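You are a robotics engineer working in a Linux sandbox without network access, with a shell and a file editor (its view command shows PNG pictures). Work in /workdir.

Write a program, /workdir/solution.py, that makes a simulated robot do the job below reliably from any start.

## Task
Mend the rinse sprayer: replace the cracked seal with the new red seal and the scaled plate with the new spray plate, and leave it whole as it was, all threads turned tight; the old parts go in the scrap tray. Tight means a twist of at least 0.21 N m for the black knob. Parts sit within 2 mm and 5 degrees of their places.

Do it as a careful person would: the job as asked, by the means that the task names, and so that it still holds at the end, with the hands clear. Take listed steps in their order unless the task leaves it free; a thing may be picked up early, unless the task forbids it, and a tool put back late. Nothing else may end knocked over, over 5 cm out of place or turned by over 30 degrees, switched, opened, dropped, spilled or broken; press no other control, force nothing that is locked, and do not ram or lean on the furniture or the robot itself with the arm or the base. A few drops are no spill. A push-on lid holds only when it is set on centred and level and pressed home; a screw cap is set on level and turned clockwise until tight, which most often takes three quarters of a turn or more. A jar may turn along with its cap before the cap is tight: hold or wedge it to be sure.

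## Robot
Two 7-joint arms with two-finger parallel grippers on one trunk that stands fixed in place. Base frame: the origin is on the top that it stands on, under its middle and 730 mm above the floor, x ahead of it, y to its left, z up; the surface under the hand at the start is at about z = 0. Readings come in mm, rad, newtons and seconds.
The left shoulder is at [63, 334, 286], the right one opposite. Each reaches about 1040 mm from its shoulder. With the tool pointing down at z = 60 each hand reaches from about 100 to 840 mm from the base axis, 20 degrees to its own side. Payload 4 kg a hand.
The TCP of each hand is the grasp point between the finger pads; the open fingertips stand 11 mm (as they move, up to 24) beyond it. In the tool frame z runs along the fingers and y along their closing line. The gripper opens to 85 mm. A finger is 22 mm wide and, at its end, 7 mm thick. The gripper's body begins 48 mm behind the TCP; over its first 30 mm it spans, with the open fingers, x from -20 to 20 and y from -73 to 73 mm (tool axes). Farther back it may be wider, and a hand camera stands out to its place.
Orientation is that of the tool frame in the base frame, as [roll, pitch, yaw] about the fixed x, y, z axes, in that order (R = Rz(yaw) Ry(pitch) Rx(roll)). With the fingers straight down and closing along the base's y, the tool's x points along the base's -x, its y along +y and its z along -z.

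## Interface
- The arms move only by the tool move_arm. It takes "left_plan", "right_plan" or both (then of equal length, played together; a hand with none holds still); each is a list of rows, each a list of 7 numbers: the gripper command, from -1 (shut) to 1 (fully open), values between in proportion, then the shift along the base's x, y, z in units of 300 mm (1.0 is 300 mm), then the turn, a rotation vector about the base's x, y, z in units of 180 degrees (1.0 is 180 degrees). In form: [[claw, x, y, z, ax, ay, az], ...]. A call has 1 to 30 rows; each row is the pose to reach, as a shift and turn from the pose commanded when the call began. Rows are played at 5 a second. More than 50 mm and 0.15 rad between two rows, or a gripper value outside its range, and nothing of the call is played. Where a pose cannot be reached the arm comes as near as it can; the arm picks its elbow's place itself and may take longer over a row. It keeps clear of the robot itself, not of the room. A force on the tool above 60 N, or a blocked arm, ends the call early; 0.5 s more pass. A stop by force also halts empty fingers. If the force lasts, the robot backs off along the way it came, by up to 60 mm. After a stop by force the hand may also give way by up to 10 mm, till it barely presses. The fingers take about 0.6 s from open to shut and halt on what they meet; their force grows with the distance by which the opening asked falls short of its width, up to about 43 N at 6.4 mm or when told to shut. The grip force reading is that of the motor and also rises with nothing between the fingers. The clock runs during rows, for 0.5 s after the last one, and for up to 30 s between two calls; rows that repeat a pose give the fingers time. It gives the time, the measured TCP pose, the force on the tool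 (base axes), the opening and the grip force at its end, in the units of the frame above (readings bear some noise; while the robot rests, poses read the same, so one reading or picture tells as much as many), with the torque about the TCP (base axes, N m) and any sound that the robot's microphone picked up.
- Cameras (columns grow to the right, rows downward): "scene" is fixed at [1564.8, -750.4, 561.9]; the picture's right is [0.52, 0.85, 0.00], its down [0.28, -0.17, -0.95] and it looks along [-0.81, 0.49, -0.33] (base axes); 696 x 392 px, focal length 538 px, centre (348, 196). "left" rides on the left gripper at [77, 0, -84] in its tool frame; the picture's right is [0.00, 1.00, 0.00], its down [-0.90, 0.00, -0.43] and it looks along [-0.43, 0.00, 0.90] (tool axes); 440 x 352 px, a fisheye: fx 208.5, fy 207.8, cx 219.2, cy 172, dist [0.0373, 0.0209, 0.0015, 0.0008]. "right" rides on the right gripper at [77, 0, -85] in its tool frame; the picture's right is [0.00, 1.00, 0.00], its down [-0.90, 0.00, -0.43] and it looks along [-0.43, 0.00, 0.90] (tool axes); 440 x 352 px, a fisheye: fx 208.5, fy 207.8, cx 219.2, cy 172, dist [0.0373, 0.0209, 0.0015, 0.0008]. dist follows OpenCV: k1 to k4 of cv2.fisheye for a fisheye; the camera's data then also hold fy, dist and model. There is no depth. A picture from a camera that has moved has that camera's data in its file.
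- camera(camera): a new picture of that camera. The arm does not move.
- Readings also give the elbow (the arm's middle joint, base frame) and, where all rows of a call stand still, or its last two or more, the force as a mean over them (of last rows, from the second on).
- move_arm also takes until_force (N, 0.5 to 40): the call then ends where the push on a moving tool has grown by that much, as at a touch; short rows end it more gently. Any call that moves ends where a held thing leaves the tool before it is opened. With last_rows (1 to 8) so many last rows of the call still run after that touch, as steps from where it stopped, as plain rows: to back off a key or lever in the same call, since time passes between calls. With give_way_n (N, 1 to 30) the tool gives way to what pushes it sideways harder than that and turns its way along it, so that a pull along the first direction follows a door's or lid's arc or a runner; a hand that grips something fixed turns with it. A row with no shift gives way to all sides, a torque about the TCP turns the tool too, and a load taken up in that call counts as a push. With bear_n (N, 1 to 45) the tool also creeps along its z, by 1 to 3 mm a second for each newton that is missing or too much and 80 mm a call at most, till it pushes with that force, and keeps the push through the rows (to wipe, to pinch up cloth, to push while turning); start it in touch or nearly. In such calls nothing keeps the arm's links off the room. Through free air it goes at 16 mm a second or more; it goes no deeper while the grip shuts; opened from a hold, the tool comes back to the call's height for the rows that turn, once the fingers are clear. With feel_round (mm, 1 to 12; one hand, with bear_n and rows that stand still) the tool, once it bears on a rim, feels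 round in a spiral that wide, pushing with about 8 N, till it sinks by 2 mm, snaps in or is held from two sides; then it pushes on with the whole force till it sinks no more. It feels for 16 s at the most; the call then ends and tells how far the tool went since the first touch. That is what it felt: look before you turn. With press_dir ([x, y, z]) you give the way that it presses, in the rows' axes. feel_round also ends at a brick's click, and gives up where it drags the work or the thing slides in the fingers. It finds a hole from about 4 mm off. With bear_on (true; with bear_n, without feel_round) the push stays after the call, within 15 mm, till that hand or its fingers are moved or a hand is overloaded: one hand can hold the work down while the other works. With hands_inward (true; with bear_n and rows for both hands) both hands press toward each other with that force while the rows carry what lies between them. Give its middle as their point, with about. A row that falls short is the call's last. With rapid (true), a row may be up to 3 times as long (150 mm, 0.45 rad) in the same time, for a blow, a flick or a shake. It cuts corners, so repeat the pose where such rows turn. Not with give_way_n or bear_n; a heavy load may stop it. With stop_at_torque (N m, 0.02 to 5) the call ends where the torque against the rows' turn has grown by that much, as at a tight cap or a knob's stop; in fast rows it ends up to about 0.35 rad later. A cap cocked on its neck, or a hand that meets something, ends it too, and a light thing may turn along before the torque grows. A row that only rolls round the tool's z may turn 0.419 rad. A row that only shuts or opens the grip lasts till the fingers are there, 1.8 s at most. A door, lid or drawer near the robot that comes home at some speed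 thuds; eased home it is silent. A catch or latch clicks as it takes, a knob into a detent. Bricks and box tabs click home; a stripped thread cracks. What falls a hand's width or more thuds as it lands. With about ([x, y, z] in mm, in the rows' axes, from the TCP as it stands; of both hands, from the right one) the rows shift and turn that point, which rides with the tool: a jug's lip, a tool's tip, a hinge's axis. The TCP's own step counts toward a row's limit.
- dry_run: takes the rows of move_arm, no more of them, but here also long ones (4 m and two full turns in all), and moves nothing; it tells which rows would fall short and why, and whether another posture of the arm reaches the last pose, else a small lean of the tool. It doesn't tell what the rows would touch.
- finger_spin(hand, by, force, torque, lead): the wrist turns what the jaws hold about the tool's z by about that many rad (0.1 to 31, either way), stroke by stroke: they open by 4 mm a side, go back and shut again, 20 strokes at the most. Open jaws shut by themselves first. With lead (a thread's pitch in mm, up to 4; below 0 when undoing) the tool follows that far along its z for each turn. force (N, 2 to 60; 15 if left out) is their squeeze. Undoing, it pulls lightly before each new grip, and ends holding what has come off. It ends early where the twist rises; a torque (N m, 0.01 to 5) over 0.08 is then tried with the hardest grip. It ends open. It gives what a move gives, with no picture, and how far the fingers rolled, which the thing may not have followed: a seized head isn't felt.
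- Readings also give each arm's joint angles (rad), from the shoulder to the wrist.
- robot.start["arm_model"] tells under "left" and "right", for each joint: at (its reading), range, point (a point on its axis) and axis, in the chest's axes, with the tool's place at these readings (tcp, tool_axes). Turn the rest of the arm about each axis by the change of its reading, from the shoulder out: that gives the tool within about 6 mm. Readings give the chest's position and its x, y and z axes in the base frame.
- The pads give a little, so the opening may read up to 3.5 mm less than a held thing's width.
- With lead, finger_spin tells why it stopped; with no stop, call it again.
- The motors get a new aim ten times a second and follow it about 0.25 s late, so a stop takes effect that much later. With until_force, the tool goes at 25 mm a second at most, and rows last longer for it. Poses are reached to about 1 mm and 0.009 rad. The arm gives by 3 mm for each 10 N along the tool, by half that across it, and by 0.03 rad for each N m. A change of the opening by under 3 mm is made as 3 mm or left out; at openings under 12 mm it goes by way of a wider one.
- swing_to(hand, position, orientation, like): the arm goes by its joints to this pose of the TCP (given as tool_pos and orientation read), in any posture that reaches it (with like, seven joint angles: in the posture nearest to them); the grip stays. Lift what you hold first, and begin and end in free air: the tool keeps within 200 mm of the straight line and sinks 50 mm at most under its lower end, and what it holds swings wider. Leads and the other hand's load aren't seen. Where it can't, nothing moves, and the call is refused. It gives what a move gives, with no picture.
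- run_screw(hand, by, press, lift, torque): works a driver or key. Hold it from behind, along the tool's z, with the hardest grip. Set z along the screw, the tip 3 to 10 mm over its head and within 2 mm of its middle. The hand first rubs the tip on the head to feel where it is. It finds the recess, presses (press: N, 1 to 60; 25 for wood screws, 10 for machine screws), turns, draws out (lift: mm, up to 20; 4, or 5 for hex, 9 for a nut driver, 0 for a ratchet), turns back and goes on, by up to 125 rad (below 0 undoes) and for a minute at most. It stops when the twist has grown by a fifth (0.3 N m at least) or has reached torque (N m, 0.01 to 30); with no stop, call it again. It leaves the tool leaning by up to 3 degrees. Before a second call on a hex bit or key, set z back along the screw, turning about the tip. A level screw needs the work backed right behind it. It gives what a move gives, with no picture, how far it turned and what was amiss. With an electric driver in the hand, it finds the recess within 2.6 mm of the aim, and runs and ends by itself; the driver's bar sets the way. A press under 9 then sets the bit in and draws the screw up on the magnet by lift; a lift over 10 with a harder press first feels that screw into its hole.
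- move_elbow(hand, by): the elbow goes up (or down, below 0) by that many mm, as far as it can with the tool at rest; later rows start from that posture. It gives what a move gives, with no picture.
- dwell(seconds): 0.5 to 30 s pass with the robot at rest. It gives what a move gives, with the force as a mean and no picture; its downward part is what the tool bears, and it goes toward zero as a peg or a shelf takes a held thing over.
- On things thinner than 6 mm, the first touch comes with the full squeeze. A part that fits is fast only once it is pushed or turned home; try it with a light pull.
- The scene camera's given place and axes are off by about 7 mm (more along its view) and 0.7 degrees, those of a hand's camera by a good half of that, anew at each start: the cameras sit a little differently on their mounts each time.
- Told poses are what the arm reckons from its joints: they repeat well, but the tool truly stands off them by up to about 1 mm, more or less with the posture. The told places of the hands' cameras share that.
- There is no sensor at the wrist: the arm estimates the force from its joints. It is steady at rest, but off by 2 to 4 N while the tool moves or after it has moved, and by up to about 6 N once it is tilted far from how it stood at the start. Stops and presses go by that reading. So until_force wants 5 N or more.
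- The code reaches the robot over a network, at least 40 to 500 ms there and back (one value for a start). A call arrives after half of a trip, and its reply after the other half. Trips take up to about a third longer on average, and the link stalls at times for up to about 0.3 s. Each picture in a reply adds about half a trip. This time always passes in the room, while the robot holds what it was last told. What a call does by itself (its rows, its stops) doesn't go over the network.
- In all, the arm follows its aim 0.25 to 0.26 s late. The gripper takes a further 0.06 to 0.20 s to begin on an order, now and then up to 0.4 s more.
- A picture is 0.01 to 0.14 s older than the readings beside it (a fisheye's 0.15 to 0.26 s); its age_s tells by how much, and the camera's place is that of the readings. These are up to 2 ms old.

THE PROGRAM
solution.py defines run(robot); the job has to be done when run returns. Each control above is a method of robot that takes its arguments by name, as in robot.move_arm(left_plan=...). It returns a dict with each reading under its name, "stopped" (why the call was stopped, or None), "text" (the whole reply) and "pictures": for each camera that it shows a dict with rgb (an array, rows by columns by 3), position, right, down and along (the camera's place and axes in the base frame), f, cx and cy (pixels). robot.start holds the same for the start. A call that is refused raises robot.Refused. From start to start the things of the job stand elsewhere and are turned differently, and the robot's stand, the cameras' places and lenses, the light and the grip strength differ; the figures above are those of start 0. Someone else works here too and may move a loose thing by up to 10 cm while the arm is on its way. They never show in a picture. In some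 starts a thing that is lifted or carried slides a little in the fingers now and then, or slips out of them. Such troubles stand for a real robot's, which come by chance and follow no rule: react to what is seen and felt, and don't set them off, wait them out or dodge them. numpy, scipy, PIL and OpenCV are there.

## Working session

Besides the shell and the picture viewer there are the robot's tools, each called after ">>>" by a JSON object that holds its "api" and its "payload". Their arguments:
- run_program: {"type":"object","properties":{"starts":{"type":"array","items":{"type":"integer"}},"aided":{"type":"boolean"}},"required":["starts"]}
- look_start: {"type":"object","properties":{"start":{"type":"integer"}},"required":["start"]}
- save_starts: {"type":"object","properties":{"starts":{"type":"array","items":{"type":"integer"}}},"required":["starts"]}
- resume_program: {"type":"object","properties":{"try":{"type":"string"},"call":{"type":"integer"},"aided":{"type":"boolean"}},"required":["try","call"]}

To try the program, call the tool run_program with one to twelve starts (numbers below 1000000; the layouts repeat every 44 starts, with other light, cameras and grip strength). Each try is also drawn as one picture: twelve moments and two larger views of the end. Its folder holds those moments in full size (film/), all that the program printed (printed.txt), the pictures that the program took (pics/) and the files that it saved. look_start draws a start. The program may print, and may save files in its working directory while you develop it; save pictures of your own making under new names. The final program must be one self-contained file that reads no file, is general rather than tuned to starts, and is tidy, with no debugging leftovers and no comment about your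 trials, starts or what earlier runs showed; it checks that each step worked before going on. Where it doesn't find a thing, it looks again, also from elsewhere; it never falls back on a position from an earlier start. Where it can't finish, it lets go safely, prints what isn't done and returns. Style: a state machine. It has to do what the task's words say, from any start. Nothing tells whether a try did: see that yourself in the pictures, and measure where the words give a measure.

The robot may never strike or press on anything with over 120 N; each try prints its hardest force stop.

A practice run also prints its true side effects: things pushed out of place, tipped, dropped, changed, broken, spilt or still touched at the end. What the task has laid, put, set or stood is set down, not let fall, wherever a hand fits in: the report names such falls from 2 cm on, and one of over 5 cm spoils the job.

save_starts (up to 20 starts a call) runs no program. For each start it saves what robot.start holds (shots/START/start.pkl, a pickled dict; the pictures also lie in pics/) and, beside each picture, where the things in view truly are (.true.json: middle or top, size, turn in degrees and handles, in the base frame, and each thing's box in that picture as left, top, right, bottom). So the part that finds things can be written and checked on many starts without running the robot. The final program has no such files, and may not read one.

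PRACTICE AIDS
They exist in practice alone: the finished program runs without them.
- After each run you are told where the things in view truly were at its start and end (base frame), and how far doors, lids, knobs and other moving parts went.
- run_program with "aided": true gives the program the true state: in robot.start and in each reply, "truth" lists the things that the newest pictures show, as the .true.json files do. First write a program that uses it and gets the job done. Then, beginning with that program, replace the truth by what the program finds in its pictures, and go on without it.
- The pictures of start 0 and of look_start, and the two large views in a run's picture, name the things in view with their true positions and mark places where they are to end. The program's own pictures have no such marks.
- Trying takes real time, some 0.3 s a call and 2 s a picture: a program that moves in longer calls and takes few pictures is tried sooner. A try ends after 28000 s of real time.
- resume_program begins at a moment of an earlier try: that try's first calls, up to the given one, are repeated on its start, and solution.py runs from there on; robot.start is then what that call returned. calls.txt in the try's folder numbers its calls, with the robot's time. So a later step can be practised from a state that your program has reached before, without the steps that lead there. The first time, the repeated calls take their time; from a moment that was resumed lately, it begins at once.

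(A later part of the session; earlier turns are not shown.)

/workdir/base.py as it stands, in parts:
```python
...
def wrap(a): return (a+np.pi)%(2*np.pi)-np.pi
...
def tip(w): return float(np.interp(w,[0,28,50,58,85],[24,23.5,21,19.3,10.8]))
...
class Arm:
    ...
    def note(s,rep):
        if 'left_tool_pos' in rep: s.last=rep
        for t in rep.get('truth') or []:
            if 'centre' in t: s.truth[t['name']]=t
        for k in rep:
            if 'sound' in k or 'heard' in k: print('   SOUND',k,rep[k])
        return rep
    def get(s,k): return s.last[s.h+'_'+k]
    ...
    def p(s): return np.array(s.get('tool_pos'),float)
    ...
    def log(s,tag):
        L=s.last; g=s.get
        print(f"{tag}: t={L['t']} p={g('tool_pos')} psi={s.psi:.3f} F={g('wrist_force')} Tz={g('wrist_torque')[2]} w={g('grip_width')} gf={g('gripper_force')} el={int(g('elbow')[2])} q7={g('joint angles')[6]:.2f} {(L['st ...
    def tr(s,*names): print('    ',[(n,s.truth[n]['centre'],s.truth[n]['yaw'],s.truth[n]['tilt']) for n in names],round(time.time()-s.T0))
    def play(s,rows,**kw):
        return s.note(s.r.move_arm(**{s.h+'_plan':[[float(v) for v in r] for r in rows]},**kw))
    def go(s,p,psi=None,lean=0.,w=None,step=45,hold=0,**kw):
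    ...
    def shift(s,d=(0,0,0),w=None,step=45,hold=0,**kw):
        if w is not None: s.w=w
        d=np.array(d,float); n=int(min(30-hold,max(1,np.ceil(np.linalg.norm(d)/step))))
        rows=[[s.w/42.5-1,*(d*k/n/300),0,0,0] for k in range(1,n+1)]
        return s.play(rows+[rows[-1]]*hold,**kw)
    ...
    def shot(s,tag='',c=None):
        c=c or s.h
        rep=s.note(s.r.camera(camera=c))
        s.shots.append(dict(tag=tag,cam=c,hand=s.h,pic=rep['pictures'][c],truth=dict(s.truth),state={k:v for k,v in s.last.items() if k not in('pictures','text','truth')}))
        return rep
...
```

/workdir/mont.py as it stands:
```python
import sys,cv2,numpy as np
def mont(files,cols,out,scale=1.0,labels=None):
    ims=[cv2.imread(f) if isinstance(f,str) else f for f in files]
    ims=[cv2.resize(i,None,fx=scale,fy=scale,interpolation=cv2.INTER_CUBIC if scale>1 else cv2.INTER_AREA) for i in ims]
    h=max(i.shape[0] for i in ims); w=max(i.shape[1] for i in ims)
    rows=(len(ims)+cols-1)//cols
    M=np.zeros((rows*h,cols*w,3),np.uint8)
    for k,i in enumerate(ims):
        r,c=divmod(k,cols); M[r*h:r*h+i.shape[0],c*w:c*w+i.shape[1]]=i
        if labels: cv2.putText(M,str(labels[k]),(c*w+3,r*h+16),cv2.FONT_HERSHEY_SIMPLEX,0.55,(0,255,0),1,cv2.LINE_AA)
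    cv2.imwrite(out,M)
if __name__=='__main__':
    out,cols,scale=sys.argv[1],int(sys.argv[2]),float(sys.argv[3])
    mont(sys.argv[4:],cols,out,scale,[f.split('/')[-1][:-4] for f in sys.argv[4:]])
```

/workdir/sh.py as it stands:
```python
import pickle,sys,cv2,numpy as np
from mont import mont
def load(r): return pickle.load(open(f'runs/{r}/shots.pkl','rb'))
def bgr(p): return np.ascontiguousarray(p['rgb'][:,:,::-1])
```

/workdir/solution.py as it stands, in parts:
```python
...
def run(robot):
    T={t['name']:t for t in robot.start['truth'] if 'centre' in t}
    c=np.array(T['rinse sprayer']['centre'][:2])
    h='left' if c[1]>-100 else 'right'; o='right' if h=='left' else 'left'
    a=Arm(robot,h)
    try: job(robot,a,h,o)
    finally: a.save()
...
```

View /workdir/v/a.png

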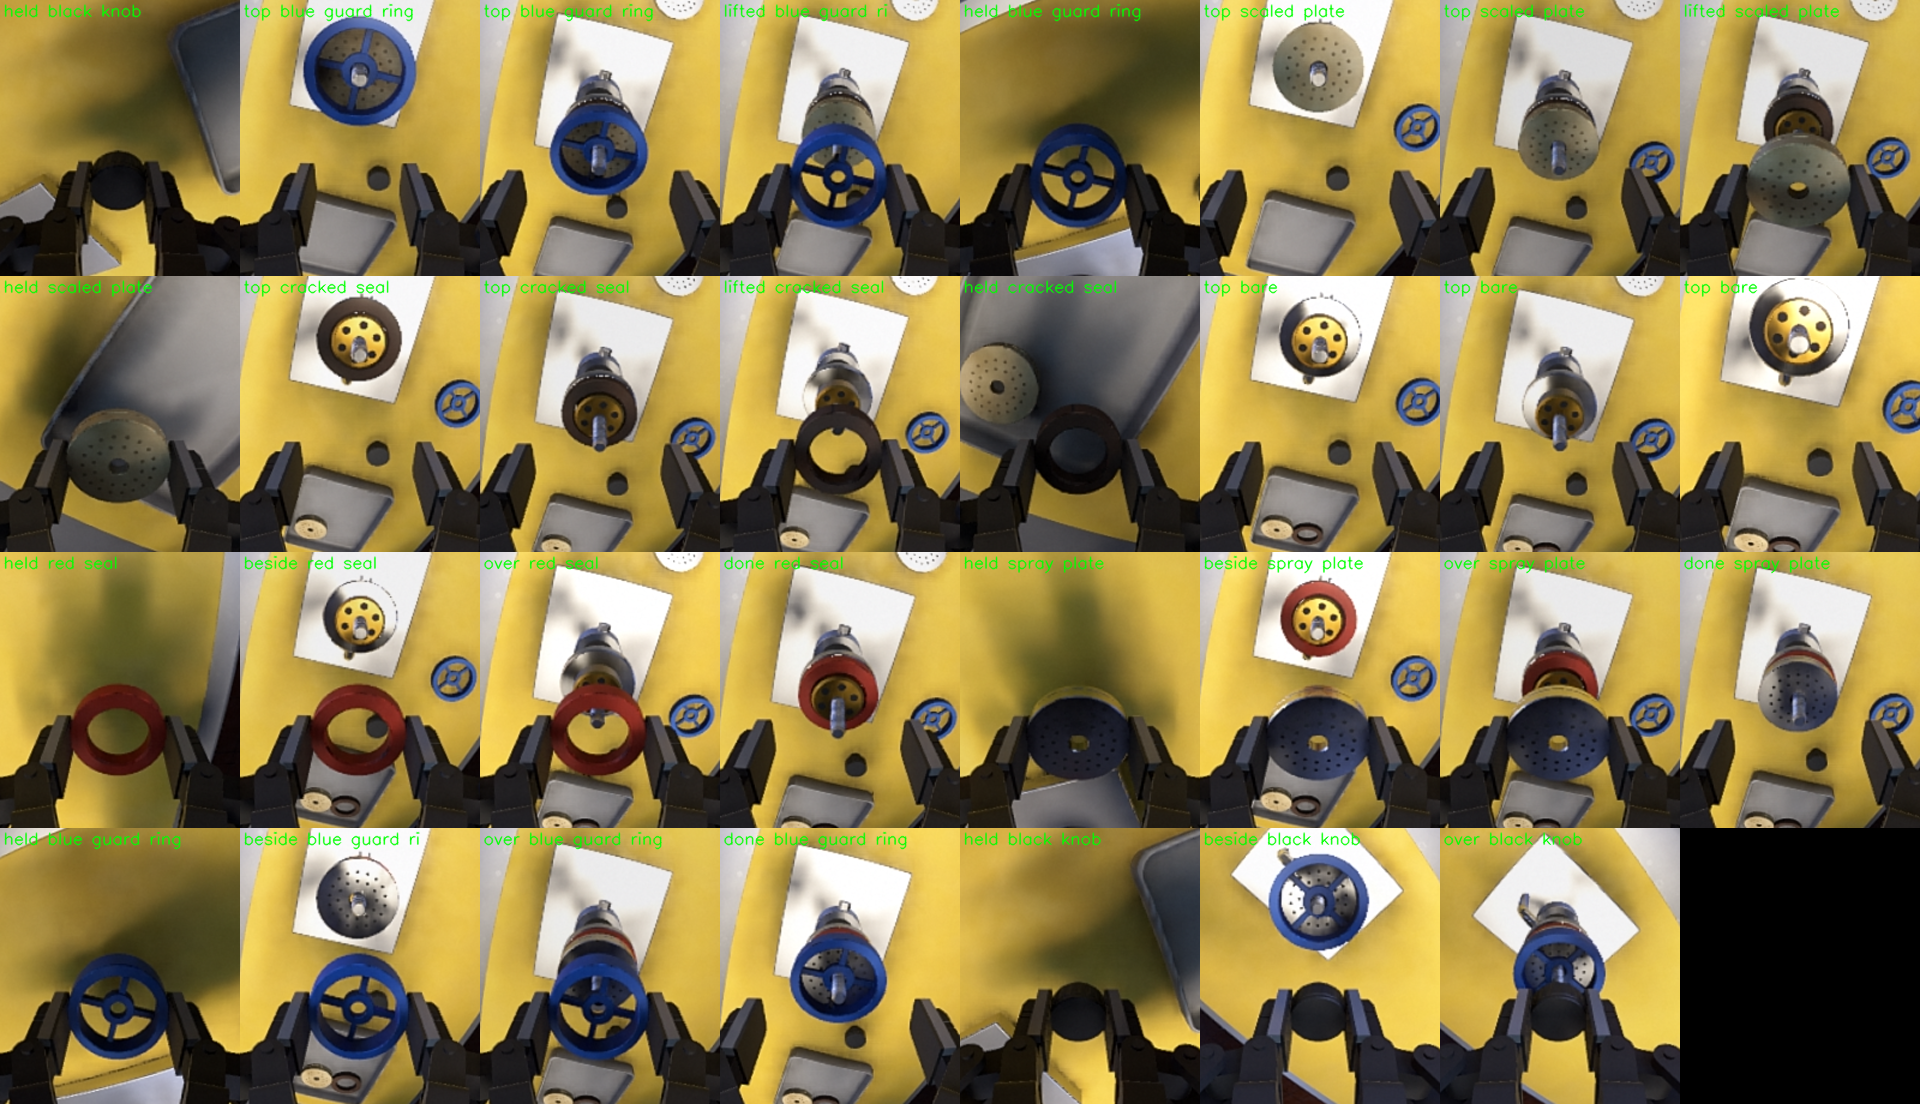

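```bash
cd /workdir; cat > exp2.py <<'E'
import builtins
LOG=open('log.txt','w')
def print(*a): builtins.print(*a,file=LOG,flush=True)
def run(robot):
    T={t['name']:t for t in robot.start['truth'] if 'centre' in t}
    c=np.array(T['rinse sprayer']['centre'][:2])
    h='left' if c[1]>-100 else 'right'; o='right' if h=='left' else 'left'
    a=Arm(robot,h)
    b=Arm(robot,o); sg=1 if o=='left' else -1
    b.go([300,sg*430,400]); a.last=b.last
    az=a.az(c)
    a.go([*c,240],az,w=40); a.shot(); a.go([*c,174],az,hold=2); a.shift(w=20,hold=2)
    def rep(tag):
        r=a.last; extra={k:v for k,v in r.items() if not k.startswith(('left','right','chest')) and k not in('text','truth','pictures','t') and v is not None}
        print(tag,f"psi={np.degrees(a.psi-az):.0f} Tz={a.get('wrist_torque')[2]} knob={wrap(np.radians(a.truth['black knob']['yaw']-T['black knob']['yaw']))*57.3:.0f} foot={a.truth['rinse sprayer']['yaw']-T['rinse sprayer']['yaw']} gf={a.get('gripper_force')}",extra or '')
    def step(d):
        a.play([[a.w/42.5-1,0,0,0,0,0,d/np.pi]]*3); rep('step')
    rep('start')
    mode=int(c[0])%2
    for i in range(10): step(0.1)
    if mode==0:
        for i in range(28): step(-0.1)
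    else:
        a.shift(w=38)
        for tq in [0.1,0.2,0.3,0.4,0.5,0.6,0.8,1.0,1.5]:
            a.note(robot.finger_spin(hand=h,by=2.0,force=40,lead=1.25,torque=tq)); rep(f'spin {tq}')
    a.shift(w=50); a.shift([0,0,40])
E
cat base.py exp2.py > solution.py
```

```text
(no output)
```

>>> {"api": "run_program", "payload": {"starts": [2,3,15,13], "aided": true}}

```text
start 2: the program ran to its end; ended at 63 s after 45 calls; force stops 0; side effects: none; picture: runs/008_start2/film.png
truly, at the start (base frame, mm): rinse sprayer middle [426.0, 36.0, 85.0], turned 103.0 degrees; red seal middle [586.0, 273.0, 13.0], turned 63.0 degrees; spray plate middle [424.0, 169.0, 14.0], turned 99.0 degrees; blue guard ring middle [426.0, 36.0, 141.0], turned 103.0 degrees; black knob middle [426.0, 36.0, 152.0], turned 103.0 degrees; cracked seal middle [426.0, 36.0, 118.0], turned 103.0 degrees; scaled plate middle [426.0, 36.0, 129.0], turned 103.0 degrees; scrap tray top [500.0, -290.0, 12.0], turned 90.0 degrees; sprayer leaflet middle [177.0, -16.0, 133.0], turned 91.0 degrees; yellow prep board middle [500.0, 10.0, 4.0], turned 90.0 degrees; scrap tray middle [500.0, -290.0, 21.0], turned 90.0 degrees
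truly, at the end (base frame, mm): rinse sprayer middle [426.0, 36.0, 85.0], turned 103.0 degrees; red seal middle [586.0, 273.0, 13.0], turned 63.0 degrees; spray plate middle [424.0, 169.0, 14.0], turned 99.0 degrees; blue guard ring middle [426.0, 36.0, 141.0], turned 99.0 degrees; black knob middle [426.0, 36.0, 152.0], turned 38.0 degrees; cracked seal middle [426.0, 36.0, 118.0], turned 101.0 degrees; scaled plate middle [426.0, 36.0, 129.0], turned 99.0 degrees; scrap tray top [500.0, -290.0, 12.0], turned 90.0 degrees; yellow prep board middle [500.0, 10.0, 4.0], turned 90.0 degrees; sprayer leaflet middle [177.0, -16.0, 133.0], turned 91.0 degrees; scrap tray middle [500.0, -290.0, 21.0], turned 90.0 degrees; brown carton back bottom flap middle [529.0, 85.0, -210.0], turned to 0.0 degrees (shut 90.0, open 0.0); teal prep board middle [430.0, 10.0, -226.0], turned 90.0 degrees
truly, parts that move: brown carton back bottom flap turns from 90 (shut) to 0 (open) degrees: 0 at the start, 0 to 0 on the way, 0 at the end; brown carton front bottom flap turns from 90 (shut) to 0 (open) degrees: 0 at the start, 0 to 0 on the way, 0 at the end; brown carton left bottom flap turns from 90 (shut) to 0 (open) degrees: 0 at the start, 0 to 0 on the way, 0 at the end

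start 3: the program ran to its end; ended at 172 s after 27 calls; force stops 0; side effects: none; picture: runs/008_start3/film.png
truly, at the start (base frame, mm): rinse sprayer middle [519.0, 54.0, 85.0], turned 27.0 degrees; red seal middle [715.0, 94.0, 13.0], turned -7.0 degrees; spray plate middle [440.0, 185.0, 14.0], turned -26.0 degrees; blue guard ring middle [519.0, 54.0, 141.0], turned 27.0 degrees; black knob middle [519.0, 54.0, 152.0], turned 27.0 degrees; cracked seal middle [519.0, 54.0, 118.0], turned 27.0 degrees; scaled plate middle [519.0, 54.0, 129.0], turned 27.0 degrees; scrap tray top [301.0, -113.0, 12.0], turned 45.0 degrees; sprayer leaflet middle [283.0, 299.0, 133.0], turned 44.0 degrees; yellow prep board middle [515.0, 98.0, 4.0], turned 45.0 degrees
truly, at the end (base frame, mm): rinse sprayer middle [519.0, 54.0, 85.0], turned 27.0 degrees; red seal middle [715.0, 94.0, 13.0], turned -7.0 degrees; spray plate middle [440.0, 185.0, 14.0], turned -26.0 degrees; blue guard ring middle [519.0, 54.0, 141.0], turned 21.0 degrees; black knob middle [519.0, 54.0, 152.0], turned -60.0 degrees; cracked seal middle [519.0, 54.0, 118.0], turned 24.0 degrees; scaled plate middle [519.0, 54.0, 129.0], turned 21.0 degrees; scrap tray top [301.0, -113.0, 12.0], turned 45.0 degrees; yellow prep board middle [515.0, 98.0, 4.0], turned 45.0 degrees; scrap tray middle [301.0, -113.0, 21.0], turned 45.0 degrees; sprayer leaflet middle [283.0, 299.0, 133.0], turned 44.0 degrees; teal prep board middle [453.0, 127.0, -226.0], turned 45.0 degrees

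start 15: the program ran to its end; ended at 67 s after 45 calls; force stops 0; side effects: none; picture: runs/008_start15/film.png
truly, at the start (base frame, mm): rinse sprayer middle [554.0, -174.0, 85.0], turned -42.0 degrees; red seal middle [699.0, -96.0, 13.0], turned 78.0 degrees; spray plate middle [789.0, -320.0, 14.0], turned 102.0 degrees; blue guard ring middle [554.0, -174.0, 141.0], turned -42.0 degrees; black knob middle [554.0, -174.0, 152.0], turned -42.0 degrees; cracked seal middle [554.0, -174.0, 118.0], turned -42.0 degrees; scaled plate middle [554.0, -174.0, 129.0], turned -42.0 degrees; scrap tray top [303.0, -195.0, 12.0], turned 0.0 degrees; scrap tray middle [303.0, -195.0, 21.0], turned 0.0 degrees; sprayer leaflet middle [662.0, 122.0, 133.0], turned -2.0 degrees
truly, at the end (base frame, mm): rinse sprayer middle [554.0, -174.0, 85.0], turned -42.0 degrees; red seal middle [699.0, -96.0, 13.0], turned 78.0 degrees; spray plate middle [789.0, -320.0, 14.0], turned 102.0 degrees; blue guard ring middle [554.0, -174.0, 141.0], turned -46.0 degrees; black knob middle [554.0, -174.0, 152.0], turned -106.0 degrees; cracked seal middle [554.0, -174.0, 118.0], turned -44.0 degrees; scaled plate middle [554.0, -174.0, 129.0], turned -46.0 degrees; scrap tray top [303.0, -195.0, 12.0], turned 0.0 degrees; yellow prep board middle [603.0, -195.0, 4.0], turned 0.0 degrees; scrap tray middle [303.0, -195.0, 21.0], turned 0.0 degrees; sprayer leaflet middle [662.0, 122.0, 133.0], turned -2.0 degrees; brown carton left bottom flap middle [480.0, -225.0, -213.0], turned to 0.0 degrees (shut 90.0, open 0.0); brown carton front bottom flap middle [515.0, -229.0, -220.0], turned to 0.0 degrees (shut 90.0, open 0.0); teal prep board middle [610.0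, -130.0, -226.0], turned 0.0 degrees; brown carton back bottom flap middle [685.0, -229.0, -210.0], turned to 0.0 degrees (shut 90.0, open 0.0)
truly, parts that move: brown carton left bottom flap turns from 90 (shut) to 0 (open) degrees: 0 at the start, 0 to 0 on the way, 0 at the end; brown carton front bottom flap turns from 90 (shut) to 0 (open) degrees: 0 at the start, 0 to 0 on the way, 0 at the end; brown carton back bottom flap turns from 90 (shut) to 0 (open) degrees: 0 at the start, 0 to 0 on the way, 0 at the end; brown carton right bottom flap turns from 90 (shut) to 0 (open) degrees: -0 at the start, -0 to -0 on the way, -0 at the end

start 13: the program ran to its end; ended at 184 s after 27 calls; force stops 0; side effects: none; picture: runs/008_start13/film.png
truly, at the start (base frame, mm): rinse sprayer middle [601.0, 206.0, 85.0], turned 156.0 degrees; red seal middle [406.0, 263.0, 13.0], turned 75.0 degrees; spray plate middle [442.0, 111.0, 14.0], turned -160.0 degrees; blue guard ring middle [601.0, 206.0, 141.0], turned 156.0 degrees; black knob middle [601.0, 206.0, 152.0], turned 156.0 degrees; cracked seal middle [601.0, 206.0, 118.0], turned 156.0 degrees; scaled plate middle [601.0, 206.0, 129.0], turned 156.0 degrees; scrap tray top [922.0, 193.0, 12.0], turned -180.0 degrees; sprayer leaflet middle [505.0, -136.0, 133.0], turned 170.0 degrees
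truly, at the end (base frame, mm): rinse sprayer middle [601.0, 206.0, 85.0], turned 156.0 degrees; red seal middle [406.0, 263.0, 13.0], turned 75.0 degrees; spray plate middle [442.0, 111.0, 14.0], turned -160.0 degrees; blue guard ring middle [601.0, 206.0, 141.0], turned 150.0 degrees; black knob middle [601.0, 206.0, 152.0], turned 76.0 degrees; cracked seal middle [601.0, 206.0, 118.0], turned 153.0 degrees; scaled plate middle [601.0, 206.0, 129.0], turned 150.0 degrees; scrap tray top [922.0, 193.0, 12.0], turned -180.0 degrees; yellow prep board middle [622.0, 192.0, 4.0], turned -180.0 degrees; sprayer leaflet middle [505.0, -136.0, 133.0], turned 170.0 degrees; scrap tray middle [922.0, 193.0, 21.0], turned -180.0 degrees; brown carton front bottom flap middle [685.0, 229.0, -220.0], turned to 0.0 degrees (shut 90.0, open 0.0); brown carton left bottom flap middle [720.0, 225.0, -213.0], turned to 0.0 degrees (shut 90.0, open 0.0); teal prep board middle [590.0, 130.0, -226.0], turned 180.0 degrees
truly, parts that move: brown carton front bottom flap turns from 90 (shut) to 0 (open) degrees: 0 at the start, 0 to 0 on the way, 0 at the end; brown carton left bottom flap turns from 90 (shut) to 0 (open) degrees: 0 at the start, 0 to 0 on the way, 0 at the end
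```

```bash
cd /workdir; for s in 2 15; do echo == $s; sed 's/step //; s/ gf=.*[0-9] *$//; s/psi=//; s/knob=/k/; s/foot=/f/; s/Tz=//' runs/008_start$s/log.txt | tr '\n' '|'; echo; done; for s in 3 13; do echo == $s;  head -11 runs/008_start$s/log.txt | sed 's/step //; s/ gf=.*[0-9] *$//; s/psi=//; s/knob=/k/; s/foot=/f/; s/Tz=//'  | tr '\n' '|'; echo; tail -n +12 runs/008_start$s/log.txt | cut -c1-220; done
```

```text
== 2
start -1 0.13 k1 f0.0|5 0.09 k6 f0.0|11 0.17 k12 f0.0|17 0.19 k18 f0.0|22 0.26 k24 f0.0|28 0.16 k30 f0.0|34 0.14 k36 f0.0|40 0.14 k41 f0.0|45 -0.01 k47 f0.0|51 0.17 k53 f0.0|57 0.21 k59 f0.0|51 0.12 k53 f0.0|46 0.18 k48 f0.0|40 0.06 k42 f0.0|34 0.06 k36 f0.0|29 0.11 k31 f0.0|23 0.06 k25 f0.0|17 0.11 k20 f0.0|11 0.06 k14 f0.0|6 0.08 k8 f0.0|-0 0.12 k3 f0.0|-6 0.1 k-3 f0.0|-11 0.03 k-8 f0.0|-17 0.16 k-13 f0.0|-23 0.33 k-18 f0.0|-28 0.17 k-23 f0.0|-34 0.22 k-29 f0.0|-40 0.17 k-34 f0.0|-46 0.45 k-40 f0.0|-51 0.33 k-44 f0.0|-57 0.29 k-49 f0.0|-63 0.44 k-54 f0.0|-68 0.49 k-59 f0.0|-74 0.37 k-62 f0.0|-80 0.39 k-63 f0.0|-86 0.28 k-64 f0.0|-92 0.41 k-64 f0.0|-97 0.24 k-64 f0.0|-103 0.47 k-64 f0.0|
== 15
start -0 0.0 k0 f0.0|6 -0.05 k6 f0.0|11 -0.12 k11 f0.0|17 -0.07 k17 f0.0|23 0.01 k23 f0.0|29 0.04 k29 f0.0|34 -0.01 k34 f0.0|40 -0.15 k40 f0.0|46 -0.09 k46 f0.0|51 -0.03 k52 f0.0|57 0.1 k57 f0.0|52 0.14 k52 f0.0|46 0.14 k46 f0.0|40 0.1 k41 f0.0|34 0.23 k35 f0.0|29 0.1 k29 f0.0|23 0.32 k24 f0.0|17 0.19 k18 f0.0|11 0.21 k12 f0.0|6 0.19 k6 f0.0|0 0.15 k1 f0.0|-6 0.16 k-5 f0.0|-11 0.3 k-10 f0.0|-17 -0.09 k-16 f0.0|-23 -0.06 k-22 f0.0|-28 0.12 k-27 f0.0|-34 0.23 k-33 f0.0|-40 0.11 k-38 f0.0|-46 0.14 k-44 f0.0|-51 0.19 k-50 f0.0|-57 0.24 k-55 f0.0|-62 0.35 k-59 f0.0|-68 0.3 k-62 f0.0|-74 0.22 k-62 f0.0|-80 0.19 k-62 f0.0|-86 0.25 k-63 f0.0|-91 0.13 k-63 f0.0|-97 0.29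 k-63 f0.0|-103 0.25 k-64 f0.0|
== 3
start 0 -0.08 k0 f0.0|5 -0.01 k5 f0.0|11 -0.05 k11 f0.0|17 -0.12 k17 f0.0|23 -0.06 k23 f0.0|28 -0.07 k29 f0.0|34 -0.05 k34 f0.0|40 -0.09 k40 f0.0|46 0.0 k46 f0.0|52 -0.09 k52 f0.0|57 -0.04 k57 f0.0|
spin 0.1 psi=40 Tz=-0.08 knob=14 foot=0.0 gf=0.1 {'stopped': 'the twist at the wrist rose to the torque asked for', 'fingers rolled': 0.663, 'strokes': 2}
spin 0.2 psi=29 Tz=-0.13 knob=-34 foot=0.0 gf=0.1 {'stopped': 'the twist at the wrist rose to the torque asked for', 'fingers rolled': 0.646, 'strokes': 2}
spin 0.3 psi=17 Tz=-0.03 knob=-44 foot=0.0 gf=0.0 {'stopped': 'the twist at the wrist rose to the torque asked for', 'fingers rolled': 0.017, 'strokes': 2}
spin 0.4 psi=5 Tz=0.01 knob=-55 foot=0.0 gf=0.0 {'stopped': 'the twist at the wrist rose to the torque asked for', 'fingers rolled': 0.017, 'strokes': 2}
spin 0.5 psi=-9 Tz=0.03 knob=-67 foot=0.0 gf=0.0 {'stopped': 'the twist at the wrist rose to the torque asked for', 'fingers rolled': 0.017, 'strokes': 2}
spin 0.6 psi=-124 Tz=-0.04 knob=-79 foot=0.0 gf=0.0 {'fingers rolled': 2.007, 'strokes': 2}
spin 0.8 psi=-177 Tz=-0.02 knob=-83 foot=0.0 gf=0.0 {'fingers rolled': 2.007, 'strokes': 2}
spin 1.0 psi=-170 Tz=0.0 knob=-85 foot=0.0 gf=0.2 {'fingers rolled': 2.007, 'strokes': 2}
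spin 1.5 psi=-163 Tz=-0.05 knob=-87 foot=0.0 gf=0.0 {'fingers rolled': 2.007, 'strokes': 2}
== 13
start -0 -0.07 k0 f0.0|6 -0.04 k6 f0.0|11 0.05 k12 f0.0|17 -0.04 k17 f0.0|23 0.0 k23 f0.0|28 0.02 k29 f0.0|34 -0.1 k35 f0.0|40 -0.06 k41 f0.0|46 -0.05 k46 f0.0|51 -0.05 k52 f0.0|57 0.01 k58 f0.0|
spin 0.1 psi=54 Tz=-0.04 knob=28 foot=0.0 gf=0.1 {'stopped': 'the twist at the wrist rose to the torque asked for', 'fingers rolled': 0.489, 'strokes': 2}
spin 0.2 psi=34 Tz=-0.08 knob=-31 foot=0.0 gf=0.1 {'stopped': 'the twist at the wrist rose to the torque asked for', 'fingers rolled': 1.03, 'strokes': 2}
spin 0.3 psi=19 Tz=0.05 knob=-49 foot=0.0 gf=0.1 {'stopped': 'the twist at the wrist rose to the torque asked for', 'fingers rolled': 0.035, 'strokes': 2}
spin 0.4 psi=-17 Tz=-0.06 knob=-64 foot=0.0 gf=0.0 {'stopped': 'the twist at the wrist rose to the torque asked for', 'fingers rolled': 0.384, 'strokes': 2}
spin 0.5 psi=-131 Tz=0.06 knob=-72 foot=0.0 gf=0.0 {'fingers rolled': 2.007, 'strokes': 2}
spin 0.6 psi=-184 Tz=-0.05 knob=-75 foot=0.0 gf=0.1 {'fingers rolled': 2.007, 'strokes': 2}
spin 0.8 psi=-178 Tz=-0.09 knob=-77 foot=0.0 gf=0.1 {'fingers rolled': 2.007, 'strokes': 2}
spin 1.0 psi=-171 Tz=0.06 knob=-79 foot=0.0 gf=0.0 {'fingers rolled': 2.007, 'strokes': 2}
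spin 1.5 psi=-165 Tz=0.0 knob=-80 foot=0.0 gf=0.0 {'fingers rolled': 2.007, 'strokes': 2}
```

```bash
cd /workdir; grep -n -E " (21[6-9]|22[0-7])\.[0-9] s" runs/007_start7/calls.txt; cat > exp2.py <<'E'
import builtins
LOG=open('log.txt','w')
def print(*a): builtins.print(*a,file=LOG,flush=True)
def run(robot):
    a=Arm(robot,'left'); a.w=66
    a.shot(); n='cracked seal'
    def rep(tag):
        t=a.truth[n]; print(tag,a.last['t'],np.round(np.array(t['centre'])-a.p).astype(int).tolist(),t['centre'][2],t['tilt'],a.get('grip_width'),a.get('gripper_force'),(a.last['stopped'] or '')[25:60])
    p0=a.p
    for gw,step in [(47,10),(47,2),(49,2),(42,2),(42,10),(47,10)]:
        a.shift(w=gw,hold=2); rep(f'== grip {gw} step {step}')
        a.shift([0,0,12],step=1,until_force=14); rep('lift')
        if step==2:
            for i in range(8): a.shift([0,0,6],step=2); rep('up')
        else:
            a.shift([0,0,205-a.p[2]],step=10); rep('up')
        a.go([p0[0],p0[1],150],step=10); rep('down')
        a.shift([0,0,-15],step=1.5,until_force=6); rep('seat')
        a.shift(w=60,hold=1); a.go(p0,hold=1); rep('open')
E
cat base.py exp2.py > solution.py
```

```text
100:100 217.0 s move_arm
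101:101 217.3 s camera
102:102 219.1 s move_arm
103:103 221.0 s move_arm
104:104 224.2 s move_arm
105:105 226.4 s move_arm
106:106 226.7 s camera
```

>>> {"api": "resume_program", "payload": {"try": "007_start7", "call": 102, "aided": true}}

```text
start 7: the program ran to its end; ended at 336 s after 64 calls; force stops 0; side effects: none; picture: runs/009_start7/film.png
truly, at the start (base frame, mm): rinse sprayer middle [443.0, -41.0, 85.0], turned 62.0 degrees; red seal middle [586.0, -69.0, 13.0], turned -115.0 degrees; spray plate middle [439.0, 112.0, 14.0], turned -48.0 degrees; blue guard ring middle [443.0, -41.0, 141.0], turned 62.0 degrees; black knob middle [443.0, -41.0, 152.0], turned 62.0 degrees; cracked seal middle [443.0, -41.0, 118.0], turned 62.0 degrees; scaled plate middle [443.0, -41.0, 129.0], turned 62.0 degrees; scrap tray top [492.0, -380.0, 12.0], turned 90.0 degrees; sprayer leaflet middle [180.0, -22.0, 133.0], turned 90.0 degrees; yellow prep board middle [494.0, -80.0, 4.0], turned 90.0 degrees; scrap tray middle [492.0, -380.0, 21.0], turned 90.0 degrees
truly, at the end (base frame, mm): rinse sprayer middle [443.0, -41.0, 85.0], turned 62.0 degrees; red seal middle [586.0, -69.0, 13.0], turned -115.0 degrees; spray plate middle [439.0, 112.0, 14.0], turned -48.0 degrees; blue guard ring middle [543.0, 80.0, 14.0], turned 160.0 degrees; black knob middle [463.0, -189.0, 21.0], turned -86.0 degrees; cracked seal middle [444.0, -41.0, 118.0], turned 61.0 degrees; scaled plate middle [464.0, -339.0, 18.0], turned 49.0 degrees; scrap tray top [490.0, -380.0, 12.0], turned 90.0 degrees; yellow prep board middle [494.0, -80.0, 4.0], turned 90.0 degrees; sprayer leaflet middle [180.0, -22.0, 133.0], turned 90.0 degrees; scrap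 tray middle [490.0, -380.0, 21.0], turned 90.0 degrees
```

```bash
cd /workdir; d=$(ls -d runs/* | tail -1); echo $d; cat $d/log.txt | tr '\n' '|' | sed 's/==/\n==/g'
```

```text
runs/009_start7

== grip 47 step 10 221.4 [1, 0, -19] 118.0 0 52.0 21.7 |lift 224.7 [1, 0, -19] 130.0 0 52.0 22.0 |up 226.4 [0, 0, -24] 177.0 0 38.8 5.5 nd): the held thing left the tool; |down 228.5 [0, -1, -32] 118.0 0 46.8 0.1 |seat 230.9 [0, -1, -26] 118.0 0 46.8 0.0 nd): the force on the tool changed |open 233.5 [0, -1, -18] 118.0 0 59.5 0.0 |
== grip 47 step 2 235.3 [1, 0, -18] 118.0 0 52.0 21.6 |lift 238.6 [1, 0, -18] 130.0 0 52.0 21.8 |up 240.0 [1, 0, -18] 136.0 0 52.0 21.5 |up 241.4 [0, 0, -18] 142.0 0 52.0 22.1 |up 242.8 [1, 0, -18] 148.0 0 52.0 22.0 |up 244.2 [1, 0, -18] 155.0 0 52.0 22.2 |up 245.6 [1, 1, -18] 161.0 0 52.0 21.8 |up 247.1 [1, 1, -20] 164.0 0 46.0 2.3 |up 248.5 [0, 0, -21] 170.0 0 46.0 2.0 |up 249.9 [1, 0, -21] 176.0 0 46.0 2.3 |down 252.2 [1, 0, -20] 130.0 1 52.0 21.4 |seat 255.3 [1, 0, -20] 118.0 1 52.0 21.7 and): the force on the tool changed|open 257.9 [2, 0, -18] 118.0 0 60.0 0.1 |
== grip 49 step 2 259.5 [2, 0, -18] 118.0 0 52.0 10.5 |lift 262.7 [1, 0, -19] 130.0 0 52.0 10.8 |up 264.1 [2, 0, -18] 136.0 0 52.0 10.9 |up 265.5 [2, 0, -18] 142.0 0 52.0 11.1 |up 267.0 [1, 0, -18] 148.0 0 52.0 11.1 |up 268.4 [1, 0, -18] 154.0 0 52.0 10.4 |up 269.8 [1, 0, -18] 160.0 0 52.0 10.7 |up 271.2 [1, 0, -21] 164.0 0 48.8 1.1 |up 272.6 [1, 0, -21] 170.0 0 48.8 1.4 |up 274.0 [2, 0, -21] 175.0 0 48.8 0.8 |down 276.0 [1, -1, -20] 129.0 1 52.0 10.3 |seat 278.9 [1, 0, -21] 118.0 0 52.0 10.9 and): the force on the tool changed|open 281.8 [1, 0, -19] 118.0 0 60.5 0.0 |
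== grip 42 step 2 283.4 [1, 0, -18] 118.0 0 52.0 32.5 |lift 286.6 [1, 0, -19] 130.0 0 52.0 32.1 |up 288.0 [1, -1, -19] 136.0 0 52.0 32.7 |up 289.4 [2, 0, -19] 142.0 0 52.0 32.6 |up 290.8 [1, 0, -18] 149.0 0 52.0 32.1 |up 292.2 [1, 0, -18] 154.0 0 52.0 32.6 |up 293.7 [1, -1, -18] 160.0 0 52.0 32.7 |up 295.1 [1, 0, -22] 162.0 0 41.5 4.2 nd): the held thing left the tool; |up 296.5 [1, 0, -23] 168.0 0 41.5 4.6 |up 298.0 [1, 0, -24] 173.0 0 41.5 4.5 |down 300.3 [1, 0, -22] 128.0 1 52.0 38.2 |seat 303.2 [1, 0, -22] 118.0 0 52.0 37.9 and): the force on the tool changed|open 306.0 [1, 0, -18] 118.0 0 60.8 0.2 |
== grip 42 step 10 307.8 [1, 0, -18] 118.0 0 52.0 34.7 |lift 311.1 [1, 0, -18] 131.0 0 52.0 34.7 |up 313.1 [1, 0, -21] 184.0 0 42.8 3.9 |down 315.1 [1, 0, -20] 129.0 1 51.5 33.3 |seat 318.1 [0, 0, -20] 118.0 1 52.0 34.1 and): the force on the tool changed|open 320.8 [1, 0, -19] 118.0 0 60.8 0.1 |
== grip 47 step 10 322.6 [1, 0, -18] 118.0 0 52.0 22.1 |lift 325.9 [2, 0, -18] 131.0 0 52.0 21.4 |up 327.9 [2, 0, -22] 183.0 0 46.0 2.3 |down 330.6 [1, 0, -20] 130.0 1 52.0 18.3 |seat 333.7 [1, 0, -20] 118.0 0 52.0 17.6 and): the force on the tool changed|open 336.3 [1, 0, -18] 118.0 0 60.0 0.1 |
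```

```bash
cd /workdir; cat > exp2.py <<'E'
import builtins
LOG=open('log.txt','w')
def print(*a): builtins.print(*a,file=LOG,flush=True)
def run(robot):
    a=Arm(robot,'left'); a.w=60
    a.shot(); n='cracked seal'
    def rep():
        t=a.truth[n]; w=a.get('grip_width')
        return f"[{t['centre'][2]+5-(a.p[2]-tip(w)):.1f} t{t['tilt']} w{w} f{a.get('gripper_force')}{' L' if a.last['stopped'] else ''}]"
    p0=a.p; p0[2]=113.8+tip(50); a.go(p0,hold=1)
    for rep_ in range(2):
      for gw in [49,45,39,30,0]:
        for step in [2,12]:
            a.shift(w=gw,hold=1); s=rep()
            a.shift([0,0,38],step=12)
            a.shift([0,0,18],step=step,hold=1); s+=rep()
            if a.last['stopped']: a.shift([0,0,p0[2]+56-a.p[2]],step=step,hold=1); s+=rep()
            print(gw,step,s)
            a.go([p0[0],p0[1],p0[2]+12],step=12)
            a.shift([0,0,-14],step=2.5,until_force=6)
            a.shift(w=60); a.go(p0,hold=1)
E
cat base.py exp2.py > solution.py
```

```text
(no output)
```

>>> {"api": "resume_program", "payload": {"try": "007_start7", "call": 102, "aided": true}}

```text
start 7: the program ran to its end; ended at 462 s after 146 calls; force stops 0; side effects: spray seal old is still touched; picture: runs/010_start7/film.png
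truly, at the start (base frame, mm): rinse sprayer middle [443.0, -41.0, 85.0], turned 62.0 degrees; red seal middle [586.0, -69.0, 13.0], turned -115.0 degrees; spray plate middle [439.0, 112.0, 14.0], turned -48.0 degrees; blue guard ring middle [443.0, -41.0, 141.0], turned 62.0 degrees; black knob middle [443.0, -41.0, 152.0], turned 62.0 degrees; cracked seal middle [443.0, -41.0, 118.0], turned 62.0 degrees; scaled plate middle [443.0, -41.0, 129.0], turned 62.0 degrees; scrap tray top [492.0, -380.0, 12.0], turned 90.0 degrees; sprayer leaflet middle [180.0, -22.0, 133.0], turned 90.0 degrees; yellow prep board middle [494.0, -80.0, 4.0], turned 90.0 degrees; scrap tray middle [492.0, -380.0, 21.0], turned 90.0 degrees
truly, at the end (base frame, mm): rinse sprayer middle [443.0, -41.0, 85.0], turned 62.0 degrees; red seal middle [586.0, -69.0, 13.0], turned -115.0 degrees; spray plate middle [439.0, 112.0, 14.0], turned -48.0 degrees; blue guard ring middle [543.0, 80.0, 14.0], turned 160.0 degrees; black knob middle [463.0, -189.0, 21.0], turned -86.0 degrees; cracked seal middle [436.0, -48.0, 127.0], turned 45.0 degrees; scaled plate middle [464.0, -339.0, 18.0], turned 49.0 degrees; scrap tray top [490.0, -380.0, 12.0], turned 90.0 degrees; yellow prep board middle [494.0, -80.0, 4.0], turned 90.0 degrees; sprayer leaflet middle [180.0, -22.0, 133.0], turned 90.0 degrees; scrap tray middle [490.0, -380.0, 21.0], turned 90.0 degrees
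```

```bash
cd /workdir; d=$(ls -d runs/* | tail -1); echo $d; cat $d/log.txt; python3 -c "
from mont import *
S=list(range(0,44,2))+[27,43]
mont([f'shots/{s}/pics/000_{\"left\" if s%4==0 else \"right\"}.png' for s in S],6,'v/a.png',0.72,S)
"
```

```text
runs/010_start7
49 2 [8.8 t0 w52.0 f11.4][6.5 t0 w48.8 f1.1]
49 12 [8.3 t0 w52.0 f10.8][6.1 t1 w48.8 f1.3]
45 2 [9.0 t1 w52.0 f29.5][-35.7 t20 w45.2 f0.0 L][-37.9 t18 w45.2 f0.0]
45 12 [16.1 t18 w51.5 f25.7][-38.4 t20 w45.5 f0.0 L][-38.3 t19 w45.5 f0.1]
39 2 [9.1 t1 w51.2 f37.6][6.8 t1 w40.5 f5.0]
39 12 [8.5 t0 w50.8 f38.1][6.1 t0 w40.5 f4.4]
30 2 [9.0 t0 w50.8 f37.8][8.3 t1 w32.8 f13.9]
30 12 [11.1 t0 w50.5 f38.0][9.6 t0 w32.5 f14.6]
0 2 [9.1 t1 w50.5 f37.9][7.0 t1 w27.5 f36.1]
0 12 [9.1 t0 w50.0 f38.1][6.7 t0 w27.5 f36.6]
49 2 [9.2 t0 w50.0 f2.8][-39.7 t18 w48.8 f0.0 L][-46.9 t0 w48.8 f0.1]
49 12 [9.1 t0 w50.8 f6.2][6.7 t0 w49.2 f1.4]
45 2 [8.7 t1 w50.5 f21.9][7.7 t1 w44.5 f2.4]
45 12 [8.8 t0 w50.5 f22.4][7.0 t0 w44.5 f2.1]
39 2 [8.7 t0 w50.5 f37.2][5.5 t0 w39.5 f5.1]
39 12 [9.1 t0 w50.0 f38.0][5.5 t0 w38.8 f5.7]
30 2 [9.6 t0 w50.5 f37.9][8.6 t1 w32.8 f13.6]
30 12 [10.8 t2 w50.5 f37.6][9.9 t0 w32.8 f14.3]
0 2 [8.5 t0 w50.0 f38.0][5.6 t0 w27.5 f35.8]
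0 12 [9.2 t0 w50.0 f37.7][5.2 t1 w30.8 f35.8 L][4.7 t1 w27.2 f38.1]
```

View /workdir/v/a.png

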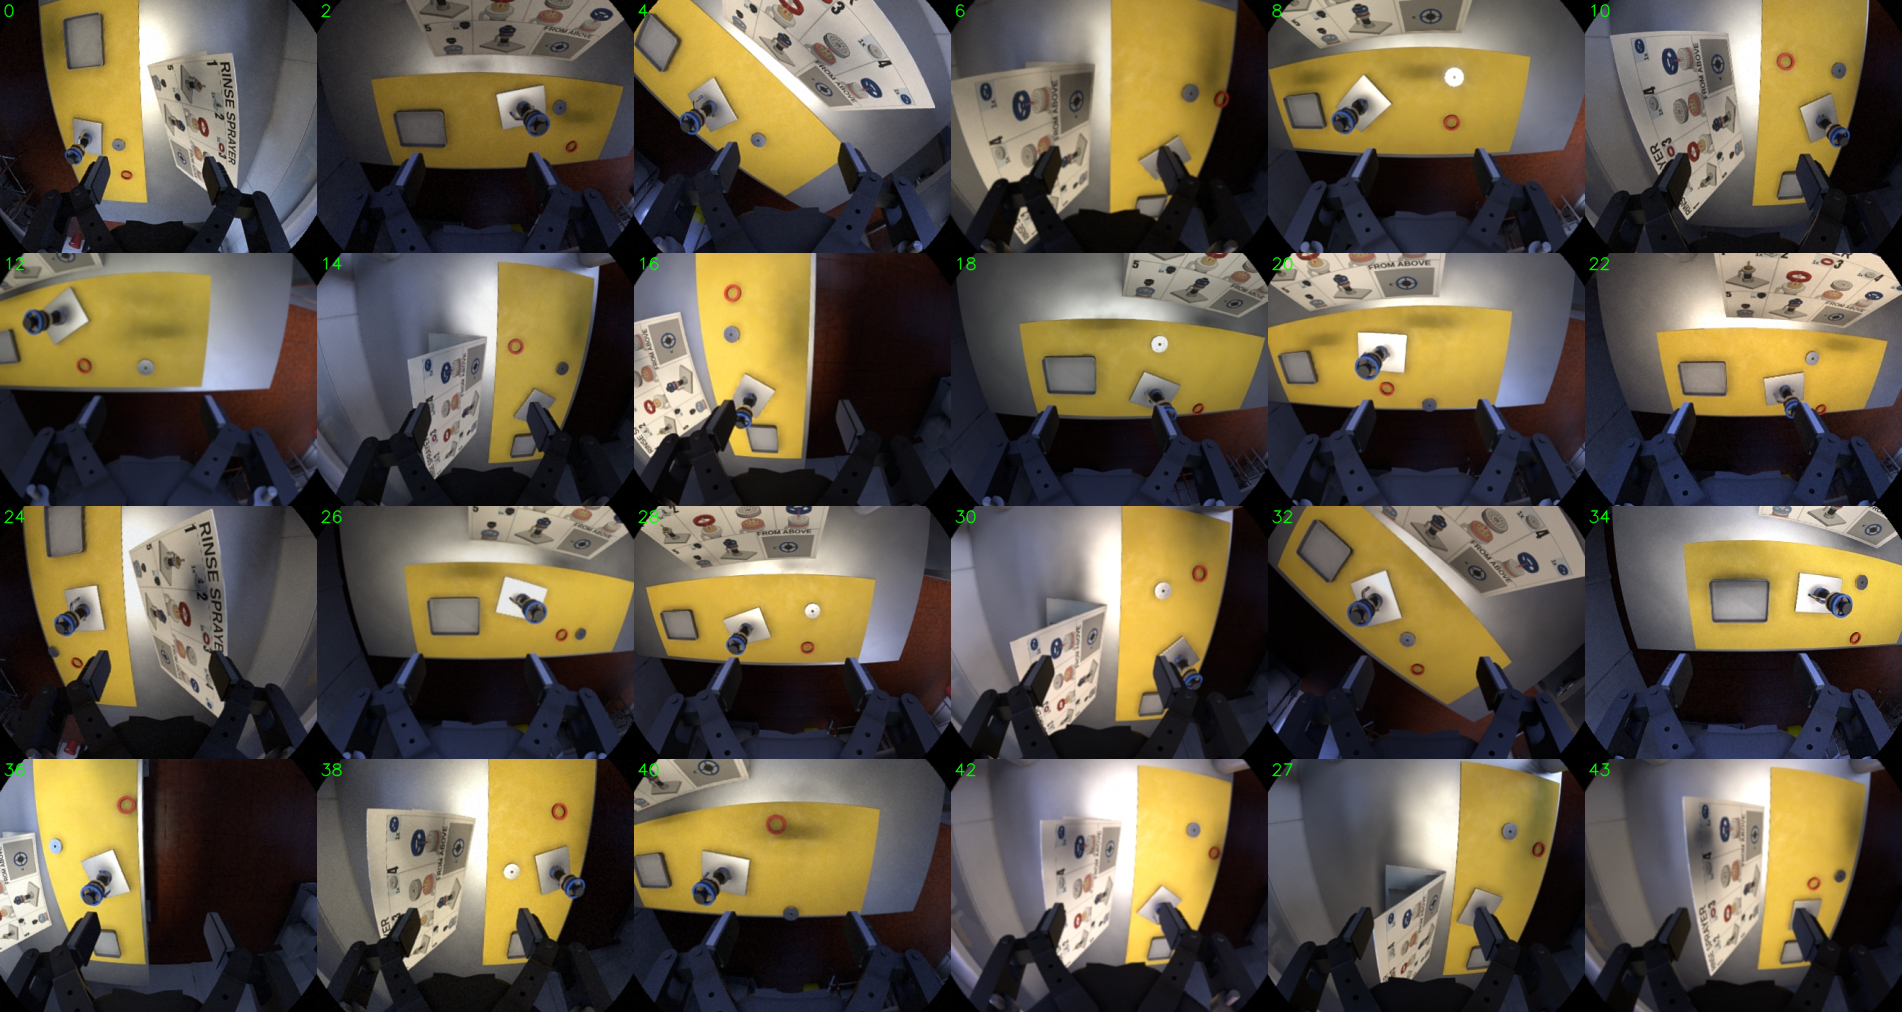

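```bash
cd /workdir; cat > vis0.py <<'E'
import numpy as np, cv2
from scipy.spatial.transform import Rotation as Rot
class View:
    def __init__(s,pic,mount=np.zeros(6)):
        s.pic=pic; s.rgb=pic['rgb'].astype(np.float32)
        A=np.array([pic['right'],pic['down'],pic['along']],float)
        u,_,vt=np.linalg.svd(A); A=u@vt
        s.C=np.array(pic['position'],float)+mount[:3]@A
        s.A=Rot.from_rotvec(mount[3:]).as_matrix()@A
    def project(s,P):
        q=(P-s.C)@s.A.T; p=s.pic
        r=np.hypot(q[...,0],q[...,1])+1e-9
        if p.get('model')=='fisheye':
            t=np.arctan2(r,q[...,2]); k=p['dist']; d=t*(1+k[0]*t**2+k[1]*t**4+k[2]*t**6+k[3]*t**8)/r
        else: d=1/np.maximum(q[...,2],1e-3)
        return np.stack([p['cx']+p['f']*d*q[...,0],p['cy']+p.get('fy',p['f'])*d*q[...,1]],-1)
    def sample(s,img,P):
        uv=s.project(P).astype(np.float32)
        return cv2.remap(img,uv[...,0],uv[...,1],cv2.INTER_CUBIC)
    def plane(s,img,c,z,half,step):
        g=np.arange(-half,half+1e-6,step); X,Y=np.meshgrid(c[0]+g,c[1]+g)
        return s.sample(img,np.stack([X,Y,np.full_like(X,z)],-1))
E
python3 -c "
from sh import *; from vis0 import *
S=load('007_start33'); ims=[]; L=[]
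def add(tag,k,name,z,half):
    s=[s for s in S if s['tag']==tag][k]; v=View(s['pic']); c=s['truth'][name]['centre']
    im=np.clip(v.plane(v.rgb,c,z,half,half/150),0,255); im=(255*(im/255)**0.7).astype(np.uint8)[:,:,::-1].copy(); ims.append(im); L.append(f'{tag[:14]} {z} h{half}')
add('cal',1,'black knob',147,37.5); add('top blue guard ring',0,'black knob' and 'rinse sprayer',147,37.5); add('top cracked seal',0,'rinse sprayer',123,37.5); add('top bare',2,'rinse sprayer',123,37.5)
add('beside spray plate',0,'rinse sprayer',123,37.5);add('beside blue guard ring',0,'rinse sprayer',135,37.5)
add('cal',1,'rinse sprayer',22,100); add('near black knob',0,'black knob',33,37.5); add('near blue guard ring',0,'blue guard ring',20,37.5); add('near spray plate',0,'spray plate',20,37.5); add('high',0,'scrap tray',33,110)
S=load('007_start3'); add('far black knob',0,'scrap tray',33,110)
mont(ims,6,'v/a.png',1,L)
S=load('007_start7'); s=[s for s in S if s['tag']=='scene'][0]
"
python3 -c "
import cv2,numpy as np,json
from mont import *
a=cv2.imread('v/a.png')
ims=[cv2.imread(f) for f in sorted(__import__('glob').glob('runs/009_start7/film/*'))[-3:]]
print([i.shape for i in ims])
"; ls runs/009_start7/film
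```

```text
[(400, 640, 3), (400, 640, 3), (400, 640, 3)]
00_0s.png
01_19s.png
02_50s.png
03_66s.png
04_88s.png
05_105s.png
06_138s.png
07_166s.png
08_199s.png
09_233s.png
10_294s.png
11_336s.png
```

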